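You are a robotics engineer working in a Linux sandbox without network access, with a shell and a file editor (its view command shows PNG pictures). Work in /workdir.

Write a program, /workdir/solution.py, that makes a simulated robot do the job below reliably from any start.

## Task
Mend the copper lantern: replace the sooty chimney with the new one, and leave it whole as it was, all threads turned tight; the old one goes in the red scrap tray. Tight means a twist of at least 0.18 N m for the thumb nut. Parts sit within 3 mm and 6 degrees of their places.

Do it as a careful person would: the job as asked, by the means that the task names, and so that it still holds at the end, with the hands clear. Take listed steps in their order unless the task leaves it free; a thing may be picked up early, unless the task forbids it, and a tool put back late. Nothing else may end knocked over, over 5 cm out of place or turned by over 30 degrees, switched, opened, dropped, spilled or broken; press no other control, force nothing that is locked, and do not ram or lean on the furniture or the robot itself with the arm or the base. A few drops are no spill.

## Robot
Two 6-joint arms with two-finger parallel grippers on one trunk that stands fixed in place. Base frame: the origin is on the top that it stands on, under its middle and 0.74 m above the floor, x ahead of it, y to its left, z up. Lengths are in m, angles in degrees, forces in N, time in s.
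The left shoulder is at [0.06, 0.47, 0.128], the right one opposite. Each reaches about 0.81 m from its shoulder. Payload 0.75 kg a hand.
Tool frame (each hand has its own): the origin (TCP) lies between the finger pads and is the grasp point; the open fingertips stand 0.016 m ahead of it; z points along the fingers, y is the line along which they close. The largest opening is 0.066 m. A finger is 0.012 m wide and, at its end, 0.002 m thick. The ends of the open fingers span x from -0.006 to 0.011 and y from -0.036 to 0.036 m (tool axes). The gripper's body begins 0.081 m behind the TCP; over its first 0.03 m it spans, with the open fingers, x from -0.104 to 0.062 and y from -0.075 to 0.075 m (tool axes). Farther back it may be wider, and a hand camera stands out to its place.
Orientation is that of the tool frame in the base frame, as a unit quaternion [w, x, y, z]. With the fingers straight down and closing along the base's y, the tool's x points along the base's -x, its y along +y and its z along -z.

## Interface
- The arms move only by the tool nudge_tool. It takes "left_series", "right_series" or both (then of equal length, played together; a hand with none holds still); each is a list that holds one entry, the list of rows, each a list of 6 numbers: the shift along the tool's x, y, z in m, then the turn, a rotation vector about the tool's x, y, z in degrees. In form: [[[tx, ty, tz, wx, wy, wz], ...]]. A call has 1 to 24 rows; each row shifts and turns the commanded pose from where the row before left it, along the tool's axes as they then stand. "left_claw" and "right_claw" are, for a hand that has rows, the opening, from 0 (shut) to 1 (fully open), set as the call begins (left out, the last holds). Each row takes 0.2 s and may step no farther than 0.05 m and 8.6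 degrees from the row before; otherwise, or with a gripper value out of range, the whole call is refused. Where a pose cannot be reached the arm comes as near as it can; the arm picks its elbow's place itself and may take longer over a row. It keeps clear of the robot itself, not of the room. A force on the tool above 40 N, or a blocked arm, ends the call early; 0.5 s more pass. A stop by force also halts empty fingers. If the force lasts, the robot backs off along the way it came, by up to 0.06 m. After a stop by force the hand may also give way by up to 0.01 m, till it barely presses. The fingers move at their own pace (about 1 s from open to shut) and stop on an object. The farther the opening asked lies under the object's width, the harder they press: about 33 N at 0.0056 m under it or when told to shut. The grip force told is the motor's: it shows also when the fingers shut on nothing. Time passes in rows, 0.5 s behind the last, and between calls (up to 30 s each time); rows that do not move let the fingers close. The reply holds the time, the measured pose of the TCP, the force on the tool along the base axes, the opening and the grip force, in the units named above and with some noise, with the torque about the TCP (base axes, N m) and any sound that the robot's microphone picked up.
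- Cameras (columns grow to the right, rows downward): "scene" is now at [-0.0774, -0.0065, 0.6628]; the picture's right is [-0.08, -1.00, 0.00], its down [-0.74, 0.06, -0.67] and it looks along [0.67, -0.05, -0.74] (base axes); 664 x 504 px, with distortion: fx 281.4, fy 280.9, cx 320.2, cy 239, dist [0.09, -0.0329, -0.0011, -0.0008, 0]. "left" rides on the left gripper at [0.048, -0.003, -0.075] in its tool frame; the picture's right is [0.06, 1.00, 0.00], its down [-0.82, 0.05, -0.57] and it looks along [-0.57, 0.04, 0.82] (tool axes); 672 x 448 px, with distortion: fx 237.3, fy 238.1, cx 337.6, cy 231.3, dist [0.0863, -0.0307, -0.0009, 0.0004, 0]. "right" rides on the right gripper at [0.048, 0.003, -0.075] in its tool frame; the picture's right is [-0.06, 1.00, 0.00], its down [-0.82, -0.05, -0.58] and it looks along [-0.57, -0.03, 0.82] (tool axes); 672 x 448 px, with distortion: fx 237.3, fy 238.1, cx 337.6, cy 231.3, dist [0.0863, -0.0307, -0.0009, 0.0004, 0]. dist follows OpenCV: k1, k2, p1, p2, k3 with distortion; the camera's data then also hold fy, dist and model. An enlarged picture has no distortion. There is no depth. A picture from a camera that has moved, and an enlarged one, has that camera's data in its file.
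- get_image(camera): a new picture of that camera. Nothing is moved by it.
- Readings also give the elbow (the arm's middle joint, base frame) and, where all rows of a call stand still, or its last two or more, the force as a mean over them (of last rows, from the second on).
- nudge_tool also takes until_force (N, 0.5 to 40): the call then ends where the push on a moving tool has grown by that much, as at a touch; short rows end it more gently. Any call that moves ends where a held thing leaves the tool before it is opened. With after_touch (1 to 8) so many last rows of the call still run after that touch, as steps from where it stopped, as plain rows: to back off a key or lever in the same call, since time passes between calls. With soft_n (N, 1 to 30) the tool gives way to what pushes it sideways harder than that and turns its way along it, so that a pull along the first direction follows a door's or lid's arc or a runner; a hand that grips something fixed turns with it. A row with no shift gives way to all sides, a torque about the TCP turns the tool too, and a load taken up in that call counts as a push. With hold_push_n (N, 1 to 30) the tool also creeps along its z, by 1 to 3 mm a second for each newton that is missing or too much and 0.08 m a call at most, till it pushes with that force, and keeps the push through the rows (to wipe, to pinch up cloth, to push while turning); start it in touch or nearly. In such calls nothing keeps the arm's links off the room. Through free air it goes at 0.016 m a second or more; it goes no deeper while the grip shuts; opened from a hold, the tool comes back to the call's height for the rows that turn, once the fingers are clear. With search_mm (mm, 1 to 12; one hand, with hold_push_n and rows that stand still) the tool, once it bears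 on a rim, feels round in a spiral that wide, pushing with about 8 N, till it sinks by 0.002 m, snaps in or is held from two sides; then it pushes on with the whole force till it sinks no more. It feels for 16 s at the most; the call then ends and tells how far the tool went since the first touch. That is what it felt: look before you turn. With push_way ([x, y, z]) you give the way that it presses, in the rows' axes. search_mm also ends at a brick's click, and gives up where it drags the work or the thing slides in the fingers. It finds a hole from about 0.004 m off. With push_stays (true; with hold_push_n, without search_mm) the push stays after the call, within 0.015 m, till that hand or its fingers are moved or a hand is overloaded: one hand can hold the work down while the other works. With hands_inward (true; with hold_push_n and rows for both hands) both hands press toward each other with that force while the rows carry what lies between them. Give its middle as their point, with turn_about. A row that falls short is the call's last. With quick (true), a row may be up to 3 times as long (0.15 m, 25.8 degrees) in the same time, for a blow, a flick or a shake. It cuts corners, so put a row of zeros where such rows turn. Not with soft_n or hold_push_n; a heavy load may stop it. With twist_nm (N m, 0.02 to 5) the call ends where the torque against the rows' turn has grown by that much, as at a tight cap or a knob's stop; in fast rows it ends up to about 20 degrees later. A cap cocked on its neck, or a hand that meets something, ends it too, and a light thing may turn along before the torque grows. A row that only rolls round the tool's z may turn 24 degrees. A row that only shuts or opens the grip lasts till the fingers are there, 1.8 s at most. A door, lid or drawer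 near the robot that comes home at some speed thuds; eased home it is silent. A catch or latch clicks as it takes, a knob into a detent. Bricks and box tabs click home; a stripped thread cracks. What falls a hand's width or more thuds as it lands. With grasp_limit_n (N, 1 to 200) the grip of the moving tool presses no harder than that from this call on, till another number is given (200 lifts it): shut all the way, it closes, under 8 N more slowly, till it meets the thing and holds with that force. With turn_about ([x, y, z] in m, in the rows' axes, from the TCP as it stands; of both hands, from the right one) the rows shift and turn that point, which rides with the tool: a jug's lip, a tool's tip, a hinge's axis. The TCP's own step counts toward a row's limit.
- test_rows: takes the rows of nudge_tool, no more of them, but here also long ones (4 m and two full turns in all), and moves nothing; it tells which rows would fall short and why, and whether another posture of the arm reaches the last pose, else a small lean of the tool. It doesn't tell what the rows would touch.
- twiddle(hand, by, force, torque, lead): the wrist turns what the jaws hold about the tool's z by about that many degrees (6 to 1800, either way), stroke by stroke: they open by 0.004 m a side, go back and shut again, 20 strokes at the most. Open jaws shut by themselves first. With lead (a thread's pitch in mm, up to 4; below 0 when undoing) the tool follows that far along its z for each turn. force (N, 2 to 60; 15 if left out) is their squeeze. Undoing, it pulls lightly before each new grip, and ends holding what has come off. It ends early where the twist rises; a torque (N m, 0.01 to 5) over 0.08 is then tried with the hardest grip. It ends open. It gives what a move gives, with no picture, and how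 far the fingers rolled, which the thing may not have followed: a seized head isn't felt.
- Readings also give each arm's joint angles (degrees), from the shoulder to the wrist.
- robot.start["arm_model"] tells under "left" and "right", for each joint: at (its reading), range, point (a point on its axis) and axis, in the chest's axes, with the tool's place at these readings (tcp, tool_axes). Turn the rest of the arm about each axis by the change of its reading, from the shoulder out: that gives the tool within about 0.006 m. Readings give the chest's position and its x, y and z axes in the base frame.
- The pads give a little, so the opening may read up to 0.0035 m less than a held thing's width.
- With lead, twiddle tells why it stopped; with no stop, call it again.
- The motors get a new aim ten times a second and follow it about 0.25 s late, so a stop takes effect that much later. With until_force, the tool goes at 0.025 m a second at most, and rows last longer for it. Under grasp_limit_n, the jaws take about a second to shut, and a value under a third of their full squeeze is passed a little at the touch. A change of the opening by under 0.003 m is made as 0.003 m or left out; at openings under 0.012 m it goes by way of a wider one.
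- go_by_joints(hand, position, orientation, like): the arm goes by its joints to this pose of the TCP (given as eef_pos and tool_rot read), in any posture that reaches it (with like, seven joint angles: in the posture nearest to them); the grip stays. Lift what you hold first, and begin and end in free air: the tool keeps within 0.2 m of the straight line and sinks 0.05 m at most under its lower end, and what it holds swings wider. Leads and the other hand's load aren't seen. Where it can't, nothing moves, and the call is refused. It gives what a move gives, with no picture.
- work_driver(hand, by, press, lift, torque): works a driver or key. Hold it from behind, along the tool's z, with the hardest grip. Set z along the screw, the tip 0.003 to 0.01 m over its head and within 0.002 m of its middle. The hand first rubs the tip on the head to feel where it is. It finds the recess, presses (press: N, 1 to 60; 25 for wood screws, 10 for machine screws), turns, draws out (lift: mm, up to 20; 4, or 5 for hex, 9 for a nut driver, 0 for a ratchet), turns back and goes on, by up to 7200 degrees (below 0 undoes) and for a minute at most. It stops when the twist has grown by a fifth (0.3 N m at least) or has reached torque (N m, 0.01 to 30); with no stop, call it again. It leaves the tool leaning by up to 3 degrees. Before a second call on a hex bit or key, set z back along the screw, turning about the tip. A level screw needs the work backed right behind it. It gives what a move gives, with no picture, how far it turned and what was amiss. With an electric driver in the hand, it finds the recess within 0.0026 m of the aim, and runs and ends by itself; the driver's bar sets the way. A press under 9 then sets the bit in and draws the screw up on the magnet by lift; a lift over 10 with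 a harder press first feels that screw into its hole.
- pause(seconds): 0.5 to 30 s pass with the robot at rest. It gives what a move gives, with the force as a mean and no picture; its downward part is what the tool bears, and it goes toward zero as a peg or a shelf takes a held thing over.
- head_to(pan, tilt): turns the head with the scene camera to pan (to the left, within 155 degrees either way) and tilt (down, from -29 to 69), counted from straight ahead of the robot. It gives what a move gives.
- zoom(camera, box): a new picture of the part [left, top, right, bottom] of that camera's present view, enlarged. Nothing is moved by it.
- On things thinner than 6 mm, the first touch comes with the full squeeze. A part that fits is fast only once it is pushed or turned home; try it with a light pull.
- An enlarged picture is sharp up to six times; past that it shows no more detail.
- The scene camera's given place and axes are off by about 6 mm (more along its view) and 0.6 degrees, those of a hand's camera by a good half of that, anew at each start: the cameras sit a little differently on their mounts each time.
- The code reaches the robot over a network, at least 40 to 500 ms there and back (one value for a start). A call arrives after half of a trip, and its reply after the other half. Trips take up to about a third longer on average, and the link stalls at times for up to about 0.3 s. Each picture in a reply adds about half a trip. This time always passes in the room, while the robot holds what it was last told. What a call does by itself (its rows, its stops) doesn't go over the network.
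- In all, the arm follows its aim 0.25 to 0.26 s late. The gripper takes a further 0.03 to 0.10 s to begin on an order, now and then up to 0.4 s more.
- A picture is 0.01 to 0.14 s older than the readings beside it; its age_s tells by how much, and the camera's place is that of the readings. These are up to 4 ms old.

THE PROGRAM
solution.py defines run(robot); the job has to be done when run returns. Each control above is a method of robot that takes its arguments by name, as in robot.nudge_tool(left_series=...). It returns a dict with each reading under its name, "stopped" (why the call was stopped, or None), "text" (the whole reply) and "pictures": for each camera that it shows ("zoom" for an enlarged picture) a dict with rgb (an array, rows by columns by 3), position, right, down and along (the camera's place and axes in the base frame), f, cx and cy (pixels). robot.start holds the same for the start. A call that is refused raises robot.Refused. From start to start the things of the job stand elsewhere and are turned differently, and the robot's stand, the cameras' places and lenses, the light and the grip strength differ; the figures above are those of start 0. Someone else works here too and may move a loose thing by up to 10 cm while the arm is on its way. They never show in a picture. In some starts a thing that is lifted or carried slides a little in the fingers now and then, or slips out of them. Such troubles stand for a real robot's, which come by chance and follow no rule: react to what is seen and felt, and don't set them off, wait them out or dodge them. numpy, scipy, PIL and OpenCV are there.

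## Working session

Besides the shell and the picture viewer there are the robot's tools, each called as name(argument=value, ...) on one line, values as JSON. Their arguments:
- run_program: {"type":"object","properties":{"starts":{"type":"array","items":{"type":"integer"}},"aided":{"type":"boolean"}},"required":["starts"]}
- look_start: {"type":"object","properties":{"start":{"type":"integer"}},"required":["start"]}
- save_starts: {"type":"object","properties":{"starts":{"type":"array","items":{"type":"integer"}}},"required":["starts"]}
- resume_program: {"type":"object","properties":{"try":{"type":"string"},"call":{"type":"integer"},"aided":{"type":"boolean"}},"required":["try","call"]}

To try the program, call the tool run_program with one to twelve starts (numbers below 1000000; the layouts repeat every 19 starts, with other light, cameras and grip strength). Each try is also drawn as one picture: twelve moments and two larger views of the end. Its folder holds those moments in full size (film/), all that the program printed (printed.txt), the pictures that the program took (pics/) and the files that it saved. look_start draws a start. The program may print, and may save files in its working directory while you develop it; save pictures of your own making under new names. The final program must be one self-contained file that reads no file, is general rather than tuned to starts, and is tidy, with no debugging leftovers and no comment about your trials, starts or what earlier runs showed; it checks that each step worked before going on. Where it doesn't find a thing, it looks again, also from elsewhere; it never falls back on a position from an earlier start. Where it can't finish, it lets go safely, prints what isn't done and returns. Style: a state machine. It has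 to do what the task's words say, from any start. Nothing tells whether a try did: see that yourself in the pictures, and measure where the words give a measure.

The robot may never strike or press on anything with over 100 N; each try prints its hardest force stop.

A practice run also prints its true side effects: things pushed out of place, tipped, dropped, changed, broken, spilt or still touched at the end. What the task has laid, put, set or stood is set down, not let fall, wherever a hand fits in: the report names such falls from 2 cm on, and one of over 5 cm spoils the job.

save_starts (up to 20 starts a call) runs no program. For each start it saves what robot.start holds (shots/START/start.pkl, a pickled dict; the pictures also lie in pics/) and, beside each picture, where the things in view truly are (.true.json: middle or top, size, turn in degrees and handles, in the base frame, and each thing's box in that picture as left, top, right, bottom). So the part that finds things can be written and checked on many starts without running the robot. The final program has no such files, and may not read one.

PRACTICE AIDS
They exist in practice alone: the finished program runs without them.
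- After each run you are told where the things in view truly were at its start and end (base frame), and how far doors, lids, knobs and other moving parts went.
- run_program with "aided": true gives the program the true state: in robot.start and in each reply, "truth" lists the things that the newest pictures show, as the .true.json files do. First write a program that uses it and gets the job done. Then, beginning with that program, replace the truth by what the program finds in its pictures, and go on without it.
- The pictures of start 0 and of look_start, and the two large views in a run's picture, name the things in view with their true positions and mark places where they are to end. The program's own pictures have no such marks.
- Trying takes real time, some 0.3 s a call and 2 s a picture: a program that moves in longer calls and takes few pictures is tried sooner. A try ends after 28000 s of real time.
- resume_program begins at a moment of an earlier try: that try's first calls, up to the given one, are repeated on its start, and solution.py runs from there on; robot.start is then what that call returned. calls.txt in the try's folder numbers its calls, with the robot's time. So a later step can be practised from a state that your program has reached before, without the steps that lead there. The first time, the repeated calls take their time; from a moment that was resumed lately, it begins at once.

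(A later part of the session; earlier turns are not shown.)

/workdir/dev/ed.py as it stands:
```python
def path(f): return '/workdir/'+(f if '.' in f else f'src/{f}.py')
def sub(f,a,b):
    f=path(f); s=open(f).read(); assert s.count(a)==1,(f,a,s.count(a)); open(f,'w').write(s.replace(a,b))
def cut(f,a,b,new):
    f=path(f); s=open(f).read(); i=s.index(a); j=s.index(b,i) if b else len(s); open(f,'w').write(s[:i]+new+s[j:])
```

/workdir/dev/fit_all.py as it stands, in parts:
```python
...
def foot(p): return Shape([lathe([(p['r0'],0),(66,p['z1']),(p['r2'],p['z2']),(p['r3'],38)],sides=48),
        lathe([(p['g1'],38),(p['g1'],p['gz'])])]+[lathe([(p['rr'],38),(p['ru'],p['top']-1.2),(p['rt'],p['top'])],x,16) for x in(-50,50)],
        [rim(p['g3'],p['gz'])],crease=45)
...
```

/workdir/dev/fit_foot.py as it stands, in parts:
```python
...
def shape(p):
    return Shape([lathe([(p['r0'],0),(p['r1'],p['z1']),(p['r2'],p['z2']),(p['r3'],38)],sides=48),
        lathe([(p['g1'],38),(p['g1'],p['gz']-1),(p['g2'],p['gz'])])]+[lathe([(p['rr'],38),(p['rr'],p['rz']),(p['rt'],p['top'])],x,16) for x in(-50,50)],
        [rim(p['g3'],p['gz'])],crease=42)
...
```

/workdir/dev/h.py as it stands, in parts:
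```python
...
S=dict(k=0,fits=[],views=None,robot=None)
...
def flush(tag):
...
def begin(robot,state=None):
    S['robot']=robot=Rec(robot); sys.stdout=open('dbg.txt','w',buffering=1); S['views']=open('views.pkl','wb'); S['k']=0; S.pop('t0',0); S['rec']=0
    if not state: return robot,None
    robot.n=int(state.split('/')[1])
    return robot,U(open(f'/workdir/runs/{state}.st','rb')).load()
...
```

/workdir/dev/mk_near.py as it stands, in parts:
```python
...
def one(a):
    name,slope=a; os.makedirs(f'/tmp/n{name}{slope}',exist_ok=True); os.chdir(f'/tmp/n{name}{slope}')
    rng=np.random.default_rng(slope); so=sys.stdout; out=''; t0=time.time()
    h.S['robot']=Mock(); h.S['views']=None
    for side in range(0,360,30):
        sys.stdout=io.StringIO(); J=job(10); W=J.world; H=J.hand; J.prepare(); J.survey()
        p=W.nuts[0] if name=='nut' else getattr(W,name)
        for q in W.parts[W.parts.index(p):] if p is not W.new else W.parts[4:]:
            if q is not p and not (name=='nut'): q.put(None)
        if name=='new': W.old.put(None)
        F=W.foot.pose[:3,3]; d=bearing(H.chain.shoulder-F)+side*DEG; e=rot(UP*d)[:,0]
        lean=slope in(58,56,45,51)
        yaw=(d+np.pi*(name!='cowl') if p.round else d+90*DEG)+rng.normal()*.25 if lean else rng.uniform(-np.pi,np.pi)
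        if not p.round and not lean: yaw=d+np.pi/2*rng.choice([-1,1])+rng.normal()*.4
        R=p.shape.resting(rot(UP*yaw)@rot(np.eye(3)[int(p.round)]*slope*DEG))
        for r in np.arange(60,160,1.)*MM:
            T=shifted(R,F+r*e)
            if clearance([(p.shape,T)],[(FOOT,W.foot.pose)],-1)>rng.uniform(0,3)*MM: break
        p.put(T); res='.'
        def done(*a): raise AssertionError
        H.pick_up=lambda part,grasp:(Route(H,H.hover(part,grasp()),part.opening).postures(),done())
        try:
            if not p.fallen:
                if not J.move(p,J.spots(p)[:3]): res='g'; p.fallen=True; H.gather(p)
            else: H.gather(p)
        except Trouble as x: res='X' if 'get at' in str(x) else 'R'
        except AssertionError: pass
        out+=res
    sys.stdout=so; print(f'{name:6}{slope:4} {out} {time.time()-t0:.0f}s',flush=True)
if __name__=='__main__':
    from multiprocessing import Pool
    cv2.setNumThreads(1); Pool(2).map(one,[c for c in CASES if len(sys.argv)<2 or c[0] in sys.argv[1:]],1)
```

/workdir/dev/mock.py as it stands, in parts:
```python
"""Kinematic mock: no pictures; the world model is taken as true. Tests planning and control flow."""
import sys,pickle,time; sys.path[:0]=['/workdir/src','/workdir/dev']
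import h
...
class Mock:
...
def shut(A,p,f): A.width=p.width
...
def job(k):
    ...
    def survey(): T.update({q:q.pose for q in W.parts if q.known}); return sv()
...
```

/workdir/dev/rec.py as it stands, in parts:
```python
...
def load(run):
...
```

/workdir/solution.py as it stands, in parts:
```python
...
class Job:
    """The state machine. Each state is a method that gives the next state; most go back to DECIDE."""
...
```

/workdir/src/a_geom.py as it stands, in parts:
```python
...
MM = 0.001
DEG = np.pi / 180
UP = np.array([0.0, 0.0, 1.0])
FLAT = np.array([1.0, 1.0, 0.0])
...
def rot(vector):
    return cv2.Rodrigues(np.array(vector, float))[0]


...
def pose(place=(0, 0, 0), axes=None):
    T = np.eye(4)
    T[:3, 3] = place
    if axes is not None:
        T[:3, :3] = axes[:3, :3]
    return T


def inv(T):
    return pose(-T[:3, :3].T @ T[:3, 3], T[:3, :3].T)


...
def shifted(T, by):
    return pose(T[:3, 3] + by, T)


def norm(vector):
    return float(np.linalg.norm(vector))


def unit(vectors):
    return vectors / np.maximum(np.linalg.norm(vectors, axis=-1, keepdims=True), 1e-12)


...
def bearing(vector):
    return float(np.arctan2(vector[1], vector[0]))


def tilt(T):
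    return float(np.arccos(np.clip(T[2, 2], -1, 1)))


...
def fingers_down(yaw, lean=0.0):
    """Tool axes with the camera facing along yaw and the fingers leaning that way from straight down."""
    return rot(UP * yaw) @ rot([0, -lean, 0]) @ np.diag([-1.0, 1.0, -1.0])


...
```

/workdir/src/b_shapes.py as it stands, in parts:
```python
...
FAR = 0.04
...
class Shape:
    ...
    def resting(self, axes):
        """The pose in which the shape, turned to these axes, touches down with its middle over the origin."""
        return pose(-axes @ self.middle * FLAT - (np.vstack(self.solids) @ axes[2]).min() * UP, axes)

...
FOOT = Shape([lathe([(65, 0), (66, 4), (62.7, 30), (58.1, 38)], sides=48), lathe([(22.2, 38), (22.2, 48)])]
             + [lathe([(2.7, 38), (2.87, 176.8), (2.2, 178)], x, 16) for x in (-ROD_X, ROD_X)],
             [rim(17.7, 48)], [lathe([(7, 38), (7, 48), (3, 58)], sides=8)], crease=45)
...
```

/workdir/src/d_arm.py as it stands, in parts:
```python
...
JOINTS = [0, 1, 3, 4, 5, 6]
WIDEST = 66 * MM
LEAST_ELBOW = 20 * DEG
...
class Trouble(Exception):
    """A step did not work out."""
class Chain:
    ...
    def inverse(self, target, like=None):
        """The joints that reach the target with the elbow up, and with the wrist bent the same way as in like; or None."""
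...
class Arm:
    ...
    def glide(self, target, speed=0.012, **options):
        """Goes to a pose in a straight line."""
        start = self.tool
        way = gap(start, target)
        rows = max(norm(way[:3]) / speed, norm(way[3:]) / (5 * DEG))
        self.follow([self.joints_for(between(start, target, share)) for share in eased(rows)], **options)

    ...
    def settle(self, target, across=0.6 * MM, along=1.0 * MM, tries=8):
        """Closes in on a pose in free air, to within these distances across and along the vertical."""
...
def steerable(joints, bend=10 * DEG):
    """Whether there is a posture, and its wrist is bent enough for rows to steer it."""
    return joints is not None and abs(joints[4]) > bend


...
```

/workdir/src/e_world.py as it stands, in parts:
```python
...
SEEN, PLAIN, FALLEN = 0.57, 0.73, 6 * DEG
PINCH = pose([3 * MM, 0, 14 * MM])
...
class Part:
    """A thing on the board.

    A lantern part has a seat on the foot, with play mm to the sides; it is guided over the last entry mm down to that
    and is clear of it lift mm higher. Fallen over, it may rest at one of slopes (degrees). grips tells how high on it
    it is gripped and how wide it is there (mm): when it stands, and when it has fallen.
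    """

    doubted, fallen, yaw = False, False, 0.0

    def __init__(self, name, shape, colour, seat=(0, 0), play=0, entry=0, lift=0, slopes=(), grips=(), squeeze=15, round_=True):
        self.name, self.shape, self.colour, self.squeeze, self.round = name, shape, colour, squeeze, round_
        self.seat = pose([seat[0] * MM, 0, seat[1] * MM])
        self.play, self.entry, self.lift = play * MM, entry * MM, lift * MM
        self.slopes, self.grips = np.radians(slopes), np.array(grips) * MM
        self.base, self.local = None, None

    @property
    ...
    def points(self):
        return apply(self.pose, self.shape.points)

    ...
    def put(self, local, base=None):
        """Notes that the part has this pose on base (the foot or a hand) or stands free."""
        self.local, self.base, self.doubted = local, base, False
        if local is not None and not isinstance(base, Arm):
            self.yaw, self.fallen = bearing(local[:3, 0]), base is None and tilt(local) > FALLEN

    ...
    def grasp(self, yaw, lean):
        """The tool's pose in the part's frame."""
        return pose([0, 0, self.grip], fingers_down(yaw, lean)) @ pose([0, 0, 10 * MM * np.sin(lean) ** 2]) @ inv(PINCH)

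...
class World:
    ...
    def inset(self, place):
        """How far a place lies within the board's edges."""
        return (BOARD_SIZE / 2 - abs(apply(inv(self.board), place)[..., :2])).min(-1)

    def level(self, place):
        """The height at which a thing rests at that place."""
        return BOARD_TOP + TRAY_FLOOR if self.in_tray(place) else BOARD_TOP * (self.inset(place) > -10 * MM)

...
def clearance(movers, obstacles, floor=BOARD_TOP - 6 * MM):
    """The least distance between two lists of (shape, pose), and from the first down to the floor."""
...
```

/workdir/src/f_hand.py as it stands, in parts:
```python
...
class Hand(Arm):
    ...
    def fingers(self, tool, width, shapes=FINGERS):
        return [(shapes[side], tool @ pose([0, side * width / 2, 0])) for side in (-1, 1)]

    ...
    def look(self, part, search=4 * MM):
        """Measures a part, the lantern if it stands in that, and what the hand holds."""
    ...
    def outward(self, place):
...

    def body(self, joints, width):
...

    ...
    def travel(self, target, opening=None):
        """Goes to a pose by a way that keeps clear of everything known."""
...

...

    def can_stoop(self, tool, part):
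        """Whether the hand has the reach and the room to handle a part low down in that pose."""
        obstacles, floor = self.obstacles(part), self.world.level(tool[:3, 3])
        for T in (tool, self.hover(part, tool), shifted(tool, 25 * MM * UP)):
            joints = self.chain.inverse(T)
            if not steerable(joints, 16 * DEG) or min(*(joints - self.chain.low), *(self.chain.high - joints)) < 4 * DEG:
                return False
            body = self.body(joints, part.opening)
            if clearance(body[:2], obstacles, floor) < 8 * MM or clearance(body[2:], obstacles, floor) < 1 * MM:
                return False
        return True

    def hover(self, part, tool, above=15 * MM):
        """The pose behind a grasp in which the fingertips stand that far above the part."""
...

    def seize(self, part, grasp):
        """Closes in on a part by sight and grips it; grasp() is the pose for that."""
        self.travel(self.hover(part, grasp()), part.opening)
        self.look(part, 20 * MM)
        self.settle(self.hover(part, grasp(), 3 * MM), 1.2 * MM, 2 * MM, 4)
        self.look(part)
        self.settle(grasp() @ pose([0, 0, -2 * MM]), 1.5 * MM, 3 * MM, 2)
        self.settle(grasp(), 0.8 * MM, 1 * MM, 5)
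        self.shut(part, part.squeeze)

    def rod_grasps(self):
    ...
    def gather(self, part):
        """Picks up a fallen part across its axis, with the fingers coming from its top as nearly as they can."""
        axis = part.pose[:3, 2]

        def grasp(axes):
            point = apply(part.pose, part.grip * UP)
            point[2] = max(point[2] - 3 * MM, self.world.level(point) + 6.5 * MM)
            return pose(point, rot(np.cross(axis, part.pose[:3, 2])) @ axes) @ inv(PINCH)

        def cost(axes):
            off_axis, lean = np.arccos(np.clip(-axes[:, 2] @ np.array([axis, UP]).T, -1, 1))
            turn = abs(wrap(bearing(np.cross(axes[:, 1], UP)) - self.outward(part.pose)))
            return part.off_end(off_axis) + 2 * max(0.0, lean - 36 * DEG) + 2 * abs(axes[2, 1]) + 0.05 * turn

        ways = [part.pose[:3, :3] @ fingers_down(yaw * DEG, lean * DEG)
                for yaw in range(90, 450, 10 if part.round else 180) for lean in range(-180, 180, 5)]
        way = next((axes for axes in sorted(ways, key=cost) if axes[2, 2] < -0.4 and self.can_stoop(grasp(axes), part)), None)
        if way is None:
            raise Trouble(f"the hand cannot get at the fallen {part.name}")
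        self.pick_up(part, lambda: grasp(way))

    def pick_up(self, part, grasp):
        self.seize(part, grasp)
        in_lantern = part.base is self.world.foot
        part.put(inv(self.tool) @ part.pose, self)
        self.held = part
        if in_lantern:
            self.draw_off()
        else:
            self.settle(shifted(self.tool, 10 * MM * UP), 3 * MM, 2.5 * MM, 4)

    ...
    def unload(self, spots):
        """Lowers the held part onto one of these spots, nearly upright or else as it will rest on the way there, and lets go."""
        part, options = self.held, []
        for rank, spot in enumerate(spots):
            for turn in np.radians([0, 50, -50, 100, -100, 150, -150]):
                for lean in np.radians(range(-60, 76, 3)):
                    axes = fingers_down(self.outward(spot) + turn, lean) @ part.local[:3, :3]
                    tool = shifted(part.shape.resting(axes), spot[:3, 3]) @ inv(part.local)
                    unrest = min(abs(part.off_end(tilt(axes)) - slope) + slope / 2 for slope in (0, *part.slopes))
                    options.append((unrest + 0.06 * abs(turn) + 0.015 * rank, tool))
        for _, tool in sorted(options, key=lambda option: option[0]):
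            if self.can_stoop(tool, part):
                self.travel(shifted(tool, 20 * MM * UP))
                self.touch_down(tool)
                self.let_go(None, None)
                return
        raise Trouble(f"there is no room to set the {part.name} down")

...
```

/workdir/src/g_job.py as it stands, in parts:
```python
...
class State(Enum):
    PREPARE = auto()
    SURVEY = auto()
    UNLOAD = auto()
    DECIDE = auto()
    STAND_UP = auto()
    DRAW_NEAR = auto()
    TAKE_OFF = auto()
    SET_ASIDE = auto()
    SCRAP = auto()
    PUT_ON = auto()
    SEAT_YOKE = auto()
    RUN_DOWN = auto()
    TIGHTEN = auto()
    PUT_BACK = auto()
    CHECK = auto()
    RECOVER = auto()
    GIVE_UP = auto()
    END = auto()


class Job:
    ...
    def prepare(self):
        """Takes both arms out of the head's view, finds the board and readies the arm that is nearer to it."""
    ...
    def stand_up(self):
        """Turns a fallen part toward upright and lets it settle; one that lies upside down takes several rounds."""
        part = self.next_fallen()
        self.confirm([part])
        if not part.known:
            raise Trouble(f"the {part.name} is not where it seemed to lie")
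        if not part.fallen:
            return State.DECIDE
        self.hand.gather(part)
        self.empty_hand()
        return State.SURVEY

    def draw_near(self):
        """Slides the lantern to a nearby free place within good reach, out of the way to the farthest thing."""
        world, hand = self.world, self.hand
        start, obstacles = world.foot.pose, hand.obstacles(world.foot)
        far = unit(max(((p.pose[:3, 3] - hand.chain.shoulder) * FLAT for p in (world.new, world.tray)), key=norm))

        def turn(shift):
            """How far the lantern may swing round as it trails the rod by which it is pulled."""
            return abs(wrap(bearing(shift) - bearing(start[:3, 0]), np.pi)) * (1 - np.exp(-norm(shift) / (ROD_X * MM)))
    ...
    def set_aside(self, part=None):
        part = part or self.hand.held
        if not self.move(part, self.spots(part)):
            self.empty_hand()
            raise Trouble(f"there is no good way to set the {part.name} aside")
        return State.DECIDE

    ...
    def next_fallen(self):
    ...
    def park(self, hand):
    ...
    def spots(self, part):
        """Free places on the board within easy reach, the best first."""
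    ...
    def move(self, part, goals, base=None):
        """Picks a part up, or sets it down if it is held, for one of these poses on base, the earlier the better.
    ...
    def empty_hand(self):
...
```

```bash
cd /workdir && cat dev/ed.py && cat > /tmp/e1.py <<'EOF'
import sys; sys.path[:0]=['/workdir/dev']
from ed import *
sub('e_world','''    it is gripped and how wide it is there (mm): when it stands, and when it has fallen.
    """

    doubted, fallen, yaw = False, False, 0.0
''','''    it is gripped and how wide it is there (mm): when it stands, and when it has fallen. A part that stands too cramped
    for the usual grip counts as fallen.
    """

    doubted, cramped, fallen, yaw = False, False, False, 0.0
''')
sub('e_world',"base is None and tilt(local) > FALLEN","base is None and (tilt(local) > FALLEN or self.cramped)")
sub('f_hand','''    def can_stoop(self, tool, part):
        """Whether the hand has the reach and the room to handle a part low down in that pose."""''','''    def can_stoop(self, tool, part, opening):
        """Whether the hand has the reach and the room to handle a part low down in that pose."""''')
sub('f_hand',"            body = self.body(joints, part.opening)\n            if clearance(body[:2]","            body = self.body(joints, opening)\n            if clearance(body[:2]")
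sub('f_hand',"            if self.can_stoop(tool, part):","            if self.can_stoop(tool, part, part.opening):")
sub('f_hand','''    def seize(self, part, grasp):
        """Closes in on a part by sight and grips it; grasp() is the pose for that."""
        self.travel(self.hover(part, grasp()), part.opening)
        self.look(part, 20 * MM)
        self.settle(self.hover(part, grasp(), 3 * MM), 1.2 * MM, 2 * MM, 4)
        self.look(part)
        self.settle(grasp() @ pose([0, 0, -2 * MM]), 1.5 * MM, 3 * MM, 2)
        self.settle(grasp(), 0.8 * MM, 1 * MM, 5)
        self.shut(part, part.squeeze)
''','''    def close_in(self, part, tool, opening):
        """Goes by sight to tool(), a pose at a part."""
        self.travel(self.hover(part, tool()), opening)
        self.look(part, 20 * MM)
        self.settle(self.hover(part, tool(), 3 * MM), 1.2 * MM, 2 * MM, 4)
        self.look(part)
        self.settle(tool() @ pose([0, 0, -2 * MM]), 1.5 * MM, 3 * MM, 2)
        self.settle(tool(), 0.8 * MM, 1 * MM, 5)

    def seize(self, part, grasp):
        self.close_in(part, grasp, part.opening)
        self.shut(part, part.squeeze)
''')
sub('f_hand','''        """Picks up a fallen part across its axis, with the fingers coming from its top as nearly as they can."""''',
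'''        """Picks up a fallen part across its axis, with the fingers coming from its top as nearly as they can, if they can."""''')
sub('f_hand','''        way = next((axes for axes in sorted(ways, key=cost) if axes[2, 2] < -0.4 and self.can_stoop(grasp(axes), part)), None)
        if way is None:
            raise Trouble(f"the hand cannot get at the fallen {part.name}")
        self.pick_up(part, lambda: grasp(way))
''','''        for way in sorted(ways, key=cost):
            if way[2, 2] < -0.4 and self.can_stoop(grasp(way), part, part.opening):
                self.pick_up(part, lambda: grasp(way))
                return

    def rake(self, part):
        """Pushes a part that cannot be gripped where it lies toward free board, with the fingertips together."""
        obstacles, middle = self.obstacles(part), part.points.mean(0)
        spot = middle * FLAT + (self.world.level(middle) + 5 * MM) * UP

        def room(shift):
            rooms = [clearance([(part.shape, shifted(part.pose, share * shift))], obstacles, -FAR) for share in (0.3, 0.6, 1)]
            return np.mean(rooms) - max(0.0, 60 * MM - self.world.inset(middle + shift)) + 0.3 * (far(0) - far(shift))

        def far(shift):
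            return abs(norm((middle + shift - self.chain.shoulder) * FLAT) - 0.37)

        def behind(shift, axes):
            """The pose with these axes in which the fingers stand just clear of the part, ready to push it by shift."""
            tools = (pose(spot - back * MM * unit(shift), axes) @ inv(PINCH) for back in range(12, 200, 4))
            return next(tool for tool in tools if clearance(self.fingers(tool, NARROW) + self.fingers(self.hover(part, tool), NARROW),
                                                            [(part.shape, part.pose)], -FAR) > 4 * MM)

        for shift in sorted((rot(UP * heading * DEG)[:, 0] * 55 * MM for heading in range(0, 360, 15)), key=room)[:11:-1]:
            for lean, yaw in product((0, 20, -20, 40, -40, 55), (0, 45, -45, 90, -90)):
                tool = behind(shift, fingers_down(self.outward(part.pose) + yaw * DEG, lean * DEG))
                if all(self.can_stoop(shifted(tool, share * shift), part, NARROW) for share in (0, 0.3, 0.6, 1)):
                    self.close_in(part, lambda: shifted(tool, (part.points.mean(0) - middle) * FLAT), NARROW)
                    part.put(None)
                    self.glide(shifted(self.tool, shift), 4 * MM)
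                    self.glide(self.hover(part, shifted(self.tool, -shift / 8)))
                    return
        raise Trouble(f"the hand cannot get at the {part.name}")
''')
sub('f_hand',"        self.held = part\n        if in_lantern:","        self.held, part.cramped = part, False\n        if in_lantern:")
sub('d_arm',"WIDEST = 66 * MM","NARROW, WIDEST = 5 * MM, 66 * MM")
sub('g_job',"    STAND_UP = auto()\n","    STAND_UP = auto()\n    RAKE_FREE = auto()\n")
sub('g_job','''        self.hand.gather(part)
        self.empty_hand()
        return State.SURVEY
''','''        self.hand.gather(part)
        if not self.hand.held:
            return State.RAKE_FREE
        self.empty_hand()
        return State.SURVEY

    def rake_free(self):
        part = self.next_fallen()
        self.hand.rake(part)
        part.cramped = False
        return State.SURVEY
''')
sub('g_job','''        if not self.move(part, self.spots(part)):
            self.empty_hand()''','''        if not self.move(part, self.spots(part)):
            part.cramped = part.base is None
            self.empty_hand()''')
EOF
python /tmp/e1.py; sed -n 1,30p src/a_geom.py; cat dev/mock.py | head -120
```

```text
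def path(f): return '/workdir/'+(f if '.' in f else f'src/{f}.py')
def sub(f,a,b):
    f=path(f); s=open(f).read(); assert s.count(a)==1,(f,a,s.count(a)); open(f,'w').write(s.replace(a,b))
def cut(f,a,b,new):
    f=path(f); s=open(f).read(); i=s.index(a); j=s.index(b,i) if b else len(s); open(f,'w').write(s[:i]+new+s[j:])
"""Mends the copper lantern: takes it apart, scraps the sooty chimney, fits the new one and builds it up again."""
from collections import Counter
from enum import Enum, auto
from functools import lru_cache

import cv2
import numpy as np
from scipy.sparse.csgraph import dijkstra
from scipy.spatial import ConvexHull, cKDTree
from scipy.spatial.transform import Rotation

MM = 0.001
DEG = np.pi / 180
UP = np.array([0.0, 0.0, 1.0])
FLAT = np.array([1.0, 1.0, 0.0])


# ----------------------------------------------------------------------------
# Poses (4 x 4 matrices; m and radians)
# ----------------------------------------------------------------------------

def rot(vector):
    return cv2.Rodrigues(np.array(vector, float))[0]


def rotvec(matrix):
    return Rotation.from_matrix(matrix[:3, :3]).as_rotvec()


def pose(place=(0, 0, 0), axes=None):
"""Kinematic mock: no pictures; the world model is taken as true. Tests planning and control flow."""
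import sys,pickle,time; sys.path[:0]=['/workdir/src','/workdir/dev']
import h
from h import *
LAY={0:((.29,-.035),(.417,.212,143),(.379,.052)),1:((.255,-.071),(.481,.014,45),(.392,.112)),3:((.255,-.071),(.416,.033,23),(.232,.058)),4:((.325,0),(.552,.085,45),(.4,.071)),
5:((.255,-.071),(.392,.013,57),(.332,.092)),6:((.255,-.071),(.481,.014,45),(.39,.066)),7:((.255,-.071),(.406,-.004,59),(.311,.081)),8:((.29,-.035),(.413,.151,127),(.18,-.062)),9:((.255,-.071),(.359,.136,8),(.138,-.12)),
10:((.255,-.071),(.481,.014,45),(.416,.104)),11:((.255,-.071),(.481,.014,45),(.348,.106)),12:((.325,0),(.552,.085,45),(.418,.097)),13:((.255,-.071),(.417,.011,114),(.266,.103)),15:((.255,-.071),(.481,.014,45),(.375,.093)),
17:((.255,-.071),(.42,.028,148),(.281,.088)),18:((.255,-.071),(.481,.014,45),(.322,.027))}
class Mock:
    class Refused(Exception): pass
    def __init__(s): s.start=pickle.load(open('/workdir/shots/7/start.pkl','rb')); s.n=0
    def __getattr__(s,n): return lambda **k:dict(s.start,stopped=None,text='')
def send(A,aims,opening=None,**o):
    for a,b in zip([A.aim]+list(aims),aims): assert abs(a-b).max()<30*DEG,(a/DEG,b/DEG)
    if min(abs(a[4]) for a in aims)<6*DEG: print('STRAIGHT',(aims[-1]/DEG).round())
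    P=[A.motors.forward(j) for j in [A.aim]+list(aims)]
    for a,b in zip(P,P[1:]):
        d=inv(a)@b; r=rotvec(d)/DEG
        assert norm(d[:3,3])<.05 and (norm(r)<8.6 or (norm(r[:2])<.05 and abs(r[2])<24)),(d[:3,3],r)
    A.aim=aims[-1]; e=A.aim+USUAL_SAG-A.joints; j=A.joints+np.sign(e)*np.maximum(abs(e)-np.radians([.3,.55,.3,.1,.1,.3]),0); r=A.chain.forward(j); W=A.world; A.robot.n+=1
    if A.held:
        p=A.held; T=r@p.local; z=.01
        if p is not W.foot and norm((inv(W.foot.pose@p.seat)@T)[:2,3])<.004: z=.01+p.seat[2,3]+(THREAD if p.shape is NUT else 0)
        if apply(T,p.shape.points)[:,2].min()<z-.001 and r[2,3]<A.read[2,3]: j,r=A.joints,A.read
    A.joints,A.read=j,r; A.torque=np.zeros(3)
    if opening: A.width=opening
def jump(A,j):
    if norm(j-A.joints)>1e-6: print('JUMP',(A.joints/DEG).round(),(j/DEG).round())
    A.aim=j; A.sag=USUAL_SAG.copy(); A.joints=j+USUAL_SAG*.5; A.read=A.chain.forward(A.joints)
def shut(A,p,f): A.width=p.width
tn=Hand.turn_nut
def turn_nut(A,nut,a,firm=False):
    tn(A,nut,a,firm); A.torque[2]=.5*(A.above_seat(nut)<1e-5); return A.torque[2]
Arm.send=send; Hand.shut=shut; Hand.turn_nut=turn_nut; Arm.jump=jump; Hand.calibrate=Hand.look=Hand.fit_held=Hand.picture=lambda *a,**k:1
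Hand.fit_part=lambda A,v,p,*a:(p.pose,1)
import g_job
def job(k):
    f,t,n=LAY[k]; F=upright([*f,.01],45*DEG); g_job.find_board=lambda v:F@pose([0,-.04,0]); J=Job(Mock()); W=J.world
    T={W.foot:F,W.tray:upright([*t[:2],.01],t[2]*DEG),W.new:upright([*n,.01])}
    class Se:
        def __init__(s,*a): pass
        def misses(s,p): T.update({q:q.pose for q in W.parts if q.known}); return False
        def find(s,p,*a): p.put(T[p]); return True
    sv=J.survey
    def survey(): T.update({q:q.pose for q in W.parts if q.known}); return sv()
    J.survey=survey
    import f_hand; f_hand.Search=g_job.Search=Se; return J
def gauge(J):
    J.park(J.hand); y=J.world.yoke; J.g=getattr(J,'g',0)+1
    y.put(y.seat@pose([0,0,.001],rot([0,{1:.07,2:-.07}.get(J.g,0),0])),J.world.foot)
Job.gauge_yoke=gauge; Job.lantern_view=Job.seek_in_lantern=lambda *a:None
```

```bash
cd /workdir && python - <<'EOF'
import sys; sys.path[:0]=['/workdir/dev']
from ed import *
sub('a_geom',"from functools import lru_cache\n","from functools import lru_cache\nfrom itertools import product\n")
cut('dev/mk_near.py',"        try:\n            if not p.fallen:","        out+=res",'''        try:
            if not p.fallen:
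                if not J.move(p,J.spots(p)[:3]): res='g'; p.cramped=p.fallen=True; H.gather(p)
            else: H.gather(p)
            for res in 'rs':
                T=p.pose; G=H.glide; mv=[]
                H.glide=lambda t,*a,**k:(mv.append((t-H.tool)[:3,3]),G(t,*a,**k))
                H.rake(p); H.glide=G; p.put(shifted(T,mv[-2]*FLAT*.8)); J.park(H); H.gather(p)
            res='Y'
        except Trouble as x: res='X' if 'get at' in str(x) else 'R'
        except AssertionError: pass
''')
EOF
time python dev/mk_near.py
```

```text
new      0 ............ 21s
new     90 ....r..r.r.. 23s
globe    0 ............ 19s
new     58 ............ 22s
globe   56 ............ 17s
globe   90 ......r..... 22s
cowl     0 ............ 29s
cowl   110 .....r.r.... 31s
cowl   170 ............ 18s
cowl    45 ............ 19s
yoke     0 ggggg.Xggrrg 42s
yoke   105 .....XY..r.. 37s
yoke    51 .....Xs..... 33s
nut      0 g....XXg.... 75s
nut     38 X..rrXX.srXX 63s
nut    180 ......X..... 33s
nut     90 X.rrX.X.r.XX 60s
real	4m44.918s
user	9m19.487s
sys	0m0.751s
```

```bash
cd /workdir && python - <<'EOF'
import sys; sys.path[:0]=['/workdir/dev']
from ed import *
sub('f_hand',"(self.world.level(middle) + 5 * MM) * UP","(self.world.level(middle) + 6.5 * MM) * UP")
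sub('f_hand',"key=room)[:11:-1]","key=room)[:8:-1]")
EOF
time python dev/mk_near.py nut yoke
```

```text
yoke   105 .....sY..r.. 41s
yoke     0 ggggg.Yggrrg 49s
yoke    51 .....Xs..... 32s
nut      0 g....XXg.... 76s
nut     38 X..rrXX.srrX 77s
nut    180 ......X..... 43s
nut     90 X.rrs.X.r.rX 84s
real	3m29.119s
user	6m37.913s
sys	0m0.487s
```

```bash
cd /workdir && cat > dev/mk_r.py <<'EOF'
import sys; sys.path[:0]=['/workdir/dev']
from mock import *
import io,os
os.makedirs('/tmp/nr',exist_ok=True); os.chdir('/tmp/nr')
h.S['robot']=Mock(); h.S['views']=None; so=sys.stdout
for side in (0,330,150):
    sys.stdout=io.StringIO(); J=job(10); W=J.world; H=J.hand; J.prepare(); J.survey(); sys.stdout=so
    p=W.nuts[0]; F=W.foot.pose[:3,3]; d=bearing(H.chain.shoulder-F)+side*DEG; e=rot(UP*d)[:,0]
    R=p.shape.resting(rot(UP*1.)@rot([0,38*DEG,0]))
    for r in np.arange(60,160,1.)*MM:
        T=shifted(R,F+r*e)
        if clearance([(p.shape,T)],[(FOOT,W.foot.pose)],-1)>1*MM: break
    p.put(T); why=Counter()
    def cs(tool,part,opening):
        ob,floor=H.obstacles(part),W.level(tool[:3,3])
        for k,T in enumerate((tool,H.hover(part,tool),shifted(tool,25*MM*UP))):
            j=H.chain.inverse(T)
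            if not steerable(j,16*DEG): why['ik' if j is None else 'straight']+=1; return False
            b=H.body(j,opening)
            if clearance(b[:2],ob,floor)<8*MM: why['palm']+=1; return False
            if clearance(b[2:],[],floor)<1*MM: why['floor']+=1; return False
            if clearance(b[2:],ob,floor)<1*MM: why['finger']+=1; return False
        why['ok']+=1; return True
    H.can_stoop=cs
    try: H.rake(p); print('done')
    except Trouble as x: print(x)
    print(side,r,why)
EOF
python dev/mk_r.py
```

```text
the hand cannot get at the thumb nut
0 0.082 Counter({'palm': 429, 'ok': 20, 'straight': 15, 'finger': 6})
the hand cannot get at the thumb nut
330 0.082 Counter({'palm': 431, 'straight': 15, 'ok': 8, 'finger': 4})
the hand cannot get at the thumb nut
150 0.078 Counter({'palm': 394, 'ik': 33, 'straight': 17, 'finger': 6, 'ok': 6})
```

```bash
cd /workdir && python - <<'EOF'
import sys; sys.path[:0]=['/workdir/dev']
from ed import *
sub('f_hand',"product((0, 20, -20, 40, -40, 55), (0, 45, -45, 90, -90))","product((0, 25, -25, 45, -45, 62), (0, 45, -45, 90, -90, 140, -140))")
EOF
python dev/mk_r.py; time python dev/mk_near.py nut
```

```text
    travel 2.2 s
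done
0 0.082 Counter({'palm': 262, 'straight': 6, 'finger': 4, 'ok': 4})
    travel 5.9 s
done
330 0.082 Counter({'palm': 425, 'straight': 10, 'ok': 5, 'finger': 4})
the hand cannot get at the thumb nut
150 0.078 Counter({'palm': 520, 'ik': 91, 'straight': 15, 'ok': 7, 'finger': 4})
nut      0 g....XXg.... 91s
nut     38 r..rrXX.srrr 122s
nut    180 ......X..... 42s
nut     90 X.rrs.X.r.rX 84s
real	2m55.358s
user	5m36.971s
sys	0m0.519s
```

```bash
cd /workdir && cat dev/h.py; cat gremlin2.py; cat lg.sh ov.sh; sed -n 232,246p runs/045_start178/calls.txt | cut -c1-150
```

```text
"""Dev harness: traces hands, saves overlays, checkpoints."""
import sys,pickle,time,traceback; sys.path[:0]=['/workdir/src','/workdir/dev']
from g_job import *
import c_vision
from rec import Rec
from PIL import Image
np.set_printoptions(suppress=True,linewidth=200,precision=1)
LIMIT=float(open('/workdir/dev/limit').read())
S=dict(k=0,fits=[],views=None,robot=None)
def f6(g): return np.r_[g[:3]/MM,g[3:]/DEG].round(1)
def wrapm(cls,name,after=None,before=None):
    f=getattr(cls,name)
    def g(self,*a,**k):
        if before: before(self,*a,**k)
        r=None
        try: r=f(self,*a,**k); return r
        finally:
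            if after: after(self,r,*a,**k)
    setattr(cls,name,g)
def sent(A,r,aims,opening=None,**o):
    assert A.reply['time']<S.setdefault('t0',A.reply['time'])+LIMIT,'time limit'
    R=A.reply; who=[f.name for f in traceback.extract_stack() if f.name not in('g','sent','follow','inch')][-2:]
    ex=[l for l in R['text'].split('\n') if not l.startswith(('left_','right_','time','chest','head','right joints','left joints'))]
    print(f"  #{S['robot'].n} {R['time']} {A.name[0]} {'/'.join(who)} {len(aims)}",(A.tool[:3,3]/MM).round(1),'lag',((A.joints-A.aim)/DEG).round(1),'F',A.force,'Tz',A.torque[2],'w',round(A.width/MM,1),*ex)
def fitted(v,r,things,others,frame,spread,search=0,*a,**k):
    if r is not None: S['fits'].append((v,v.pose.copy(),things,others,frame,spread,search,r))
def flush(tag):
    F=S['fits']; S['fits']=[]
    if not F: return
    v=F[-1][0]; im=v.rgb.copy(); keep=v.pose; best={}
    for f in F:
        key=tuple(id(t[0]) for t in f[2])
        if f[0] is v and (key not in best or f[-1][1]>best[key][-1][1]): best[key]=f
    rec=[]
    for (_,P,things,others,frame,spread,search,(M,sh)),col in zip(best.values(),[(0,255,0),(0,255,255),(255,0,255)]*3):
        v.pose=P; p,_=v.edge_points([(s,M@T) for s,T in things],others,spacing=5)
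        for u in np.round(v.project(p)).astype(int): im[u[1],u[0]]=col
        tag+=f' {sh:.2f}'; print('      fit',S['k'],len(p),round(sh,2),f6(gap(frame,M@frame)))
        nm=lambda L:[(NAMES.get(id(s)),T) for s,T in L]
        rec.append(dict(pose=P,things=nm(things),others=nm(others),frame=frame,spread=spread,search=search,M=M,share=sh))
    v.pose=keep
    cv2.putText(im,f"{S['k']} {tag}",(3,14),0,0.5,(255,255,0),1)
    Image.fromarray(im).save(f"o{S['k']:03d}.jpg",quality=92,subsampling=0)
    pickle.dump(dict(k=S['k'],tag=tag,call=S['robot'].n,png=cv2.imencode('.png',v.rgb)[1],f=v.f,centre=v.centre,fits=rec),S['views']); S['views'].flush()
    S['k']+=1
def looked(A,r,part,*a,**k):
    flush(part.name); t=getattr(S['robot'],'last',{}).get('truth')
    if t:
        p=A.held or part; L=[x for x in (t['things'] if isinstance(t,dict) else t) if 'centre' in x]; c=apply(p.pose,p.shape.middle)
        M=sorted([x for x in L if p.name in x['name'] and 'leaf' not in x['name']],key=lambda x:norm(c-x['centre']))[:1]+[x for x in L if x['name']=='lantern foot' and p is not A.world.foot]
        print('      true',*[f"{(np.array(x['centre'])/MM).round().astype(int)} t{x.get('tilt')}" for x in M])
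    print('    look',part.name,(part.pose[:3,3]/MM).round(1),round(bearing(part.pose[:3,0])/DEG,1),'dq',(A.chain.offsets[1:]/DEG).round(1),
      *(['held',(A.held.local[:3,3]/MM).round(1),(A.held.local[:2,2]/DEG).round(1),'to seat',f6(gap(A.held.seat,inv(A.world.foot.pose)@A.held.pose))[:3]] if A.held else []),*(['local',f6(gap(part.seat,part.local))[:3],round(tilt(part.local)/DEG,1)] if part.base is A.world.foot else []))
import b_shapes
NAMES={id(v):k for k,v in vars(b_shapes).items() if isinstance(v,Shape)}
for k in(-1,1): NAMES[id(FINGERS[k])]=f'FINGERS[{k}]'; NAMES[id(FINGER_EDGES[k])]=f'FINGER_EDGES[{k}]'
wrapm(Arm,'send',sent); wrapm(View,'fit',fitted); wrapm(Hand,'look',looked)
wrapm(Hand,'calibrate',lambda A,r:(flush('calib'),print('calib',f6(gap(A.given,A.mount)))))
def t0(*a,**k): S['t']=time.process_time()
wrapm(Hand,'travel',lambda A,r,*a,**k:print('    travel',round(time.process_time()-S['t'],1),'s'),t0)
wrapm(Hand,'pick',None,lambda A,p,y,l:print('PICK',p.name,(p.pose[:3,3]/MM).round(),'yaw',round(wrap(bearing((p.pose@p.grasp(y,0))[:3,0])+np.pi-A.outward(p.pose))/DEG),'lean',round(l/DEG)))
wrapm(Hand,'place',None,lambda A,g,y,b=None:print('PLACE',A.held.name,(g[:3,3]/MM).round(),b and b.name,'yaw',round(wrap(bearing(((b.pose@g) if b else g)[:3,0])+y-A.outward((b.pose@g) if b else g))/DEG)))
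for n in('pull','push'): wrapm(Hand,n,None,lambda A,g,*a:print('SLIDE',(A.world.foot.pose[:3,3]/MM).round(),'to',(g[:3,3]/MM).round(),*[round(bearing(T[:3,2])/DEG) for T in a]))
for n in('unscrew','run_down','tighten'):
    if hasattr(Hand,n): wrapm(Hand,n,None,lambda A,p,*a,n=n:print(n.upper(),round(p.seat[0,3]/MM)))
def truths(p):
    t=S['robot'].last.get('truth'); t=t['things'] if isinstance(t,dict) else t or []
    return [f"{(np.array(x['centre'])/MM).round().astype(int)} t{x.get('tilt')}" for x in t if 'centre' in x and p.name in x['name'] and 'leaf' not in x['name']]
wrapm(Search,'find',lambda s,r,p:(flush('find '+p.name),print('FIND','hand' if isinstance(s.camera,Hand) else 'head',f"o{S['k']-1}",p.name,r,*([(apply(p.pose,p.shape.middle)/MM).round().astype(int),f't{tilt(p.pose)/DEG:.0f}'] if r else []),'true',*truths(p))))
wrapm(Hand,'gather',lambda A,r,p:print('GATHER',p.name,'lean',round(np.arccos(-A.tool[2,2])/DEG),'w',A.width))
wrapm(Hand,'let_go',None,lambda A,l,b:l is None and print('UNLOADED',A.held.name,(A.held.pose[:3,3]/MM).round(),'tilt',round(tilt(A.held.pose)/DEG)))
wrapm(Camera,'picture',None,lambda *a:flush('-'))
class P(pickle.Pickler):
    def persistent_id(s,o):
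        if o is S['robot']: return 'robot'
        if isinstance(o,Shape): return NAMES[id(o)]
class U(pickle.Unpickler):
    def persistent_load(s,n): return S['robot'] if n=='robot' else eval(n)
View.__getstate__=lambda v:{k:x for k,x in vars(v).items() if k not in('rgb','tones')}
def keep(obj):
    n=S['robot'].n; P(open(f'{n}.st','wb')).dump(obj); print('KEEP',n)
def begin(robot,state=None):
    S['robot']=robot=Rec(robot); sys.stdout=open('dbg.txt','w',buffering=1); S['views']=open('views.pkl','wb'); S['k']=0; S.pop('t0',0); S['rec']=0
    if not state: return robot,None
    robot.n=int(state.split('/')[1])
    return robot,U(open(f'/workdir/runs/{state}.st','rb')).load()
def from_truth(W,robot):
    T={t['name']:t for t in (robot.start['truth']['things'] if isinstance(robot.start['truth'],dict) else robot.start['truth'])}
    for p,n in ((W.foot,'brass yoke'),(W.new,'new chimney'),(W.tray,'scrap')): p.put(upright([*T[n].get('centre',T[n].get('top'))[:2],.01],T[n]['yaw']*DEG))
def snap(R,part,tag='snap'):
    g=R.world.group(part)
    v=R.picture(np.vstack([apply(p.pose,p.shape.points) for p in g]),10*MM)
    v.fit([(p.shape,p.pose) for p in g],R.world.shapes(g)+R.fingers(R.tool,R.width),pose(apply(part.pose,part.shape.middle)),[6*MM]*3+[1*DEG]*3,10*MM); flush(tag+' '+part.name)

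def entered(J):
    flush('-')
    if S['robot'] is not None and S.get('views'): keep(J)
wrapm(Job,'decide',lambda J,r:print('=====',r and r.name,J.hand.reply['time'],'cpu',round(time.process_time())),entered)
for n in('survey','recover','give_up'): wrapm(Job,n,None,lambda J,n=n:print('=====',n,J.hand.reply['time']))
def counted(J):
    S['rec']=S.get('rec',0)+1; assert S['rec']<S.get('most',10),'too many troubles'
wrapm(Job,'recover',None,counted)
wrapm(Job,'gauge_yoke',lambda J,r:(flush('gauge'),print('GAUGE',f6(gap(J.world.yoke.seat,J.world.yoke.local)),[(x['centre'][2],x['tilt']) for x in (lambda t:t['things'] if isinstance(t,dict) else t or [])(S['robot'].last.get('truth')) if 'yoke' in x['name']])))
wrapm(Hand,'shake_down',None,lambda *a:print('SHAKE'))
wrapm(Search,'misses',lambda s,r,p:r and print('MISSES',p.name))
wrapm(Hand,'turn_nut',lambda A,r,n,a,firm=False:r is not None and print('    twist',round(a/DEG),round(r,3),'h',round(A.above_seat(n)/MM,2)))
def resume(robot):
    import glob
    t=robot.start['time']
    if t<1: robot,_=begin(robot); return robot,Job(robot)
    C=[]
    for f in sorted(glob.glob('/workdir/runs/*/*.st'),reverse=True):
        try: r=U(open(f,'rb')).load().hand.reply
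        except Exception: continue
        C.append((max(abs(r['time']-t)-8,0)+300*norm(np.subtract(r['right_eef_pos'],robot.start['right_eef_pos'])),f[14:-3]))
    m,name=min(C,key=lambda c:round(c[0],2)); print('resumed',name,round(m,2))
    robot,J=begin(robot,name)
    for p,q in zip(J.world.parts,World().parts): vars(p).update({k:v for k,v in vars(q).items() if k not in('base','local','doubted','fallen','yaw')})
    for k,v in dict(ready=True,regrip=False,drags={},tightened=[],troubles=Counter()).items(): vars(J).setdefault(k,v)
    vars(J.hand).setdefault('free_twists',[])
    return robot,J
import sys; sys.path[:0]=['/workdir/dev']
from h import *
G=dict(doom=None,n=0)
def picked(A,r,part,grasp):
    lo,hi={NUT:(52,75),YOKE:(8,90)}.get(part.shape,(8,75))
    G['doom']=G['rng'].uniform(lo,hi)*MM if A.held and not part.fallen and G['rng'].random()<(.1 if G.get('last') is part else G['p'].get(part.shape,.6)) else None
wrapm(Hand,'pick_up',picked)
follow=Arm.follow
def spoil(A,track,**o):
    if A.held and G['doom'] is not None and traceback.extract_stack()[-2].name=='sweep':
        P=np.array([(A.chain.forward(j)@A.held.local)[:2,3] for j in [A.joints]+list(track)]); d=np.linalg.norm(P-A.world.foot.pose[:2,3],axis=1)-G['doom']
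        c=np.flatnonzero(d[:-1]*d[1:]<0)
        if len(c):
            k=int(c[0]); J=[A.joints]+list(track); G['doom']=None
            follow(A,list(track[:k])+[J[k]+(J[k+1]-J[k])*d[k]/(d[k]-d[k+1])],**o)
            G['last']=p=A.held; G['n']+=1
            print('GREMLIN',p.name,((inv(A.world.foot.pose)@p.pose)[:3,3]/MM).round(),'tilt',round(tilt(p.pose)/DEG))
            A.relax(3,opening=A.width+6*MM); A.relax(5,opening=0)
            raise Trouble(f"gremlin {G['n']}")
    follow(A,track,**o)
Arm.follow=spoil
def run(robot):
    G.update(doom=None,n=0,rng=np.random.default_rng(int(robot.start['pictures']['scene']['rgb'].sum())),p={NUT:.2,YOKE:.3,COWL:.4,GLOBE:.5})
    robot,J=resume(robot); S['most']=16
    def stop(): raise AssertionError('enough')
    J.__class__.run_down=lambda J:stop()
    try: J.run(State.DECIDE if J.ready else State.PREPARE)
    except Exception: flush('end'); print(traceback.format_exc()[-1500:])
#!/bin/bash
cat /workdir/runs/$(cd /workdir/runs; ls -d $1* | head -1)/dbg.txt | tr -s ' ' | sed 's/\[ /[/g; s/ \]/]/g'
#!/bin/bash
# overview of a run
/workdir/lg.sh $1 | grep -E "^(KEEP|=====|PICK|PLACE|GREMLIN|GATHER|UNLOADED|SLIDE|MISSES|GAUGE|SHAKE|[A-Z_]+:|Not done|The lantern|Assert|Trace)" | sed -E 's/ cpu [0-9]+//; s/===== //; s/KEEP /#/; s/\.[0-9]?( |\]|$)/\1/g; s/thumb //; s/ lean 0//' | tr '\n' ';' | sed 's/;#/\n#/g'; echo
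232 344.8 s nudge_tool
233 344.9 s zoom
234 346.2 s nudge_tool
235 347.2 s nudge_tool
236 347.3 s zoom
237 351.2 s nudge_tool
238 352.0 s go_by_joints
239 353.0 s nudge_tool
240 354.6 s nudge_tool
241 358.0 s nudge_tool
242 358.1 s zoom
243 358.4 s zoom
244 360.6 s zoom
245 361.9 s zoom
246 363.5 s zoom
```

```bash
cd /workdir && cat > from178.py <<'EOF'
import sys; sys.path[:0]=['/workdir/dev']
from h import *
class Enough(Exception): pass
def run(robot):
    s0=pickle.load(open('/workdir/shots/178/start.pkl','rb'))
    now=dict(robot.start); 
    pics={c:robot.get_image(camera=c)['pictures'][c] for c in('scene','left','right')}
    robot,_=begin(robot); robot.start={**s0,**now,'pictures':pics}; J=Job(robot); S['most']=4
    J.prepare(); W=J.world
    for p in W.nuts+[W.yoke]: p.put(None)
    def stop(J): raise Enough()
    Job.take_off=stop
    def go(state):
        try: J.run(state)
        except Enough: pass
    try:
        go(State.SURVEY)
        for p in (W.nuts[0],W.yoke):
            print('===== RAKE',p.name,(p.pose[:3,3]/MM).round()); p.cramped=p.fallen=True
            go(State.RAKE_FREE); print('===== after',(p.pose[:3,3]/MM).round())
        p=W.yoke; p.cramped=p.fallen=True; go(State.STAND_UP); print('===== after',(p.pose[:3,3]/MM).round())
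    except Exception: flush('end'); print(traceback.format_exc()[-1500:])
EOF
cp from178.py solution.py; ls shots/178 | head -3
```

```text
pics
start.pkl
```

resume_program(try="045_start178", call=241, aided=true)

```text
start 178: the program ran to its end; ended at 633 s after 184 calls; force stops 0; side effects: none; picture: runs/051_start178/film.png
truly, at the start (base frame, m): new chimney middle [0.311, 0.081, 0.046], turned -114.0 degrees; ribbed amber globe middle [0.255, -0.071, 0.093], turned 45.0 degrees; copper cowl middle [0.255, -0.071, 0.152], turned 45.0 degrees; brass yoke middle [0.255, -0.071, 0.189], turned 45.0 degrees; thumb nut middle [0.219, -0.106, 0.184], turned 45.0 degrees; thumb nut middle [0.29, -0.035, 0.184], turned 45.0 degrees; sooty chimney middle [0.255, -0.071, 0.084], turned 45.0 degrees; scrap top [0.406, -0.004, 0.014], turned 59.0 degrees; lantern foot middle [0.255, -0.071, 0.1], turned 45.0 degrees; grey work board middle [0.283, -0.099, 0.005], turned 45.0 degrees; red scrap tray middle [0.406, -0.004, 0.023], turned 59.0 degrees; lantern leaflet middle [0.297, 0.351, 0.133], turned 46.0 degrees
truly, at the end (base frame, m): new chimney middle [0.311, 0.081, 0.046], turned -114.0 degrees; ribbed amber globe middle [0.254, -0.071, 0.093], turned 46.0 degrees; copper cowl middle [0.254, -0.071, 0.152], turned 46.0 degrees; brass yoke middle [0.185, -0.25, 0.027], turned -29.0 degrees; thumb nut middle [0.117, -0.114, 0.018], turned 19.0 degrees; thumb nut middle [0.336, -0.222, 0.018], turned -37.0 degrees; sooty chimney middle [0.254, -0.071, 0.084], turned 46.0 degrees; scrap top [0.406, -0.004, 0.014], turned 59.0 degrees; lantern leaflet middle [0.297, 0.351, 0.133], turned 46.0 degrees; lantern foot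 middle [0.254, -0.071, 0.1], turned 46.0 degrees; grey work board middle [0.283, -0.099, 0.005], turned 45.0 degrees
```

```bash
cd /workdir; cp built_045.py solution.py; ./lg.sh 051_start178 | grep -E "^(=====|FIND|GATHER|UNLOADED|[A-Z_]+:|Trace|Assert| *File|Enough)" | cut -c1-170
```

```text
===== survey 363.3
FIND head o1 lantern True [253 -67 99] t0 true
FIND head o2 scrap tray True [404 0 22] t0 true
FIND head o3 new chimney True [307 83 46] t0 true [311 80 46] t0
FIND head o4 yoke True [279 -152 20] t64 true [276 -156 29] t51
FIND head o5 thumb nut True [109 -153 18] t0 true [109 -158 18] t0 [335 -222 18] t0
FIND head o6 thumb nut True [334 -217 17] t0 true [109 -158 18] t0 [335 -222 18] t0
FIND hand o12 new chimney True [313 71 46] t0 true [311 80 46] t0
FIND hand o13 yoke True [276 -163 29] t49 true [276 -156 29] t51
FIND hand o14 thumb nut True [108 -162 18] t0 true [109 -158 18] t0 [335 -222 18] t0
FIND hand o15 thumb nut True [332 -229 18] t0 true [109 -158 18] t0 [335 -222 18] t0
===== STAND_UP 406.7 cpu 33
FIND hand o16 yoke True [276 -162 24] t48 true [276 -156 29] t51
GATHER yoke lean 43 w 0.0293
UNLOADED yoke [195. -265. 7.] tilt 1
===== survey 452.9
FIND head o19 lantern True [256 -78 99] t0 true
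FIND head o20 scrap tray True [407 -12 22] t0 true
FIND head o21 new chimney True [310 72 46] t0 true [311 80 46] t0
FIND head o22 yoke True [202 -267 28] t0 true [198 -259 27] t0
FIND head o23 thumb nut True [112 -164 18] t0 true [109 -158 18] t0 [335 -222 18] t0
FIND head o24 thumb nut True [337 -228 18] t0 true [109 -158 18] t0 [335 -222 18] t0
FIND hand o28 yoke True [195 -265 28] t0 true [198 -259 27] t0
===== TAKE_OFF 478.6 cpu 56
===== RAKE thumb nut [111. -167. 10.]
===== survey 495.8
FIND head o31 lantern True [255 -80 99] t0 true
FIND head o32 scrap tray True [406 -14 22] t0 true
FIND head o33 new chimney True [309 70 46] t0 true [311 80 46] t0
FIND head o34 yoke True [201 -269 28] t0 true [198 -259 27] t0
FIND head o35 thumb nut True [118 -123 18] t0 true [116 -114 18] t0 [335 -222 18] t0
FIND head o36 thumb nut True [336 -231 18] t0 true [116 -114 18] t0 [335 -222 18] t0
FIND hand o41 thumb nut True [117 -120 18] t0 true [116 -114 18] t0 [335 -222 18] t0
FIND hand o42 thumb nut True [332 -231 18] t0 true [116 -114 18] t0 [335 -222 18] t0
===== TAKE_OFF 530.5 cpu 79
===== after [117. -120. 10.]
===== RAKE yoke [201. -268. 10.]
===== survey 548.7
FIND head o45 lantern True [255 -79 99] t0 true
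FIND head o46 scrap tray True [407 -13 22] t0 true
FIND head o47 new chimney True [309 71 46] t0 true [311 81 46] t0
FIND head o48 yoke True [223 -231 28] t0 true [221 -223 27] t0
FIND head o49 thumb nut True [118 -122 18] t0 true [117 -114 18] t0 [335 -222 18] t0
FIND head o50 thumb nut True [337 -229 18] t0 true [117 -114 18] t0 [335 -222 18] t0
FIND hand o54 yoke True [219 -229 28] t0 true [221 -223 27] t0
===== TAKE_OFF 574.4 cpu 96
===== after [219. -229. 10.]
FIND hand o55 yoke True [219 -229 28] t0 true [221 -223 27] t0
GATHER yoke lean 2 w 0.0274
UNLOADED yoke [183. -257. 17.] tilt 0
===== survey 604.6
FIND head o58 lantern True [255 -79 99] t0 true
FIND head o59 scrap tray True [407 -12 22] t0 true
FIND head o60 new chimney True [309 72 46] t0 true [311 81 46] t0
FIND head o61 yoke True [189 -259 28] t0 true [185 -250 27] t0
FIND head o62 thumb nut True [119 -121 18] t0 true [117 -114 18] t0 [336 -222 18] t0
FIND head o63 thumb nut True [337 -229 18] t0 true [117 -114 18] t0 [336 -222 18] t0
FIND hand o67 yoke True [183 -256 28] t0 true [185 -250 27] t0
===== TAKE_OFF 631.7 cpu 116
===== after [183. -256. 10.]
```

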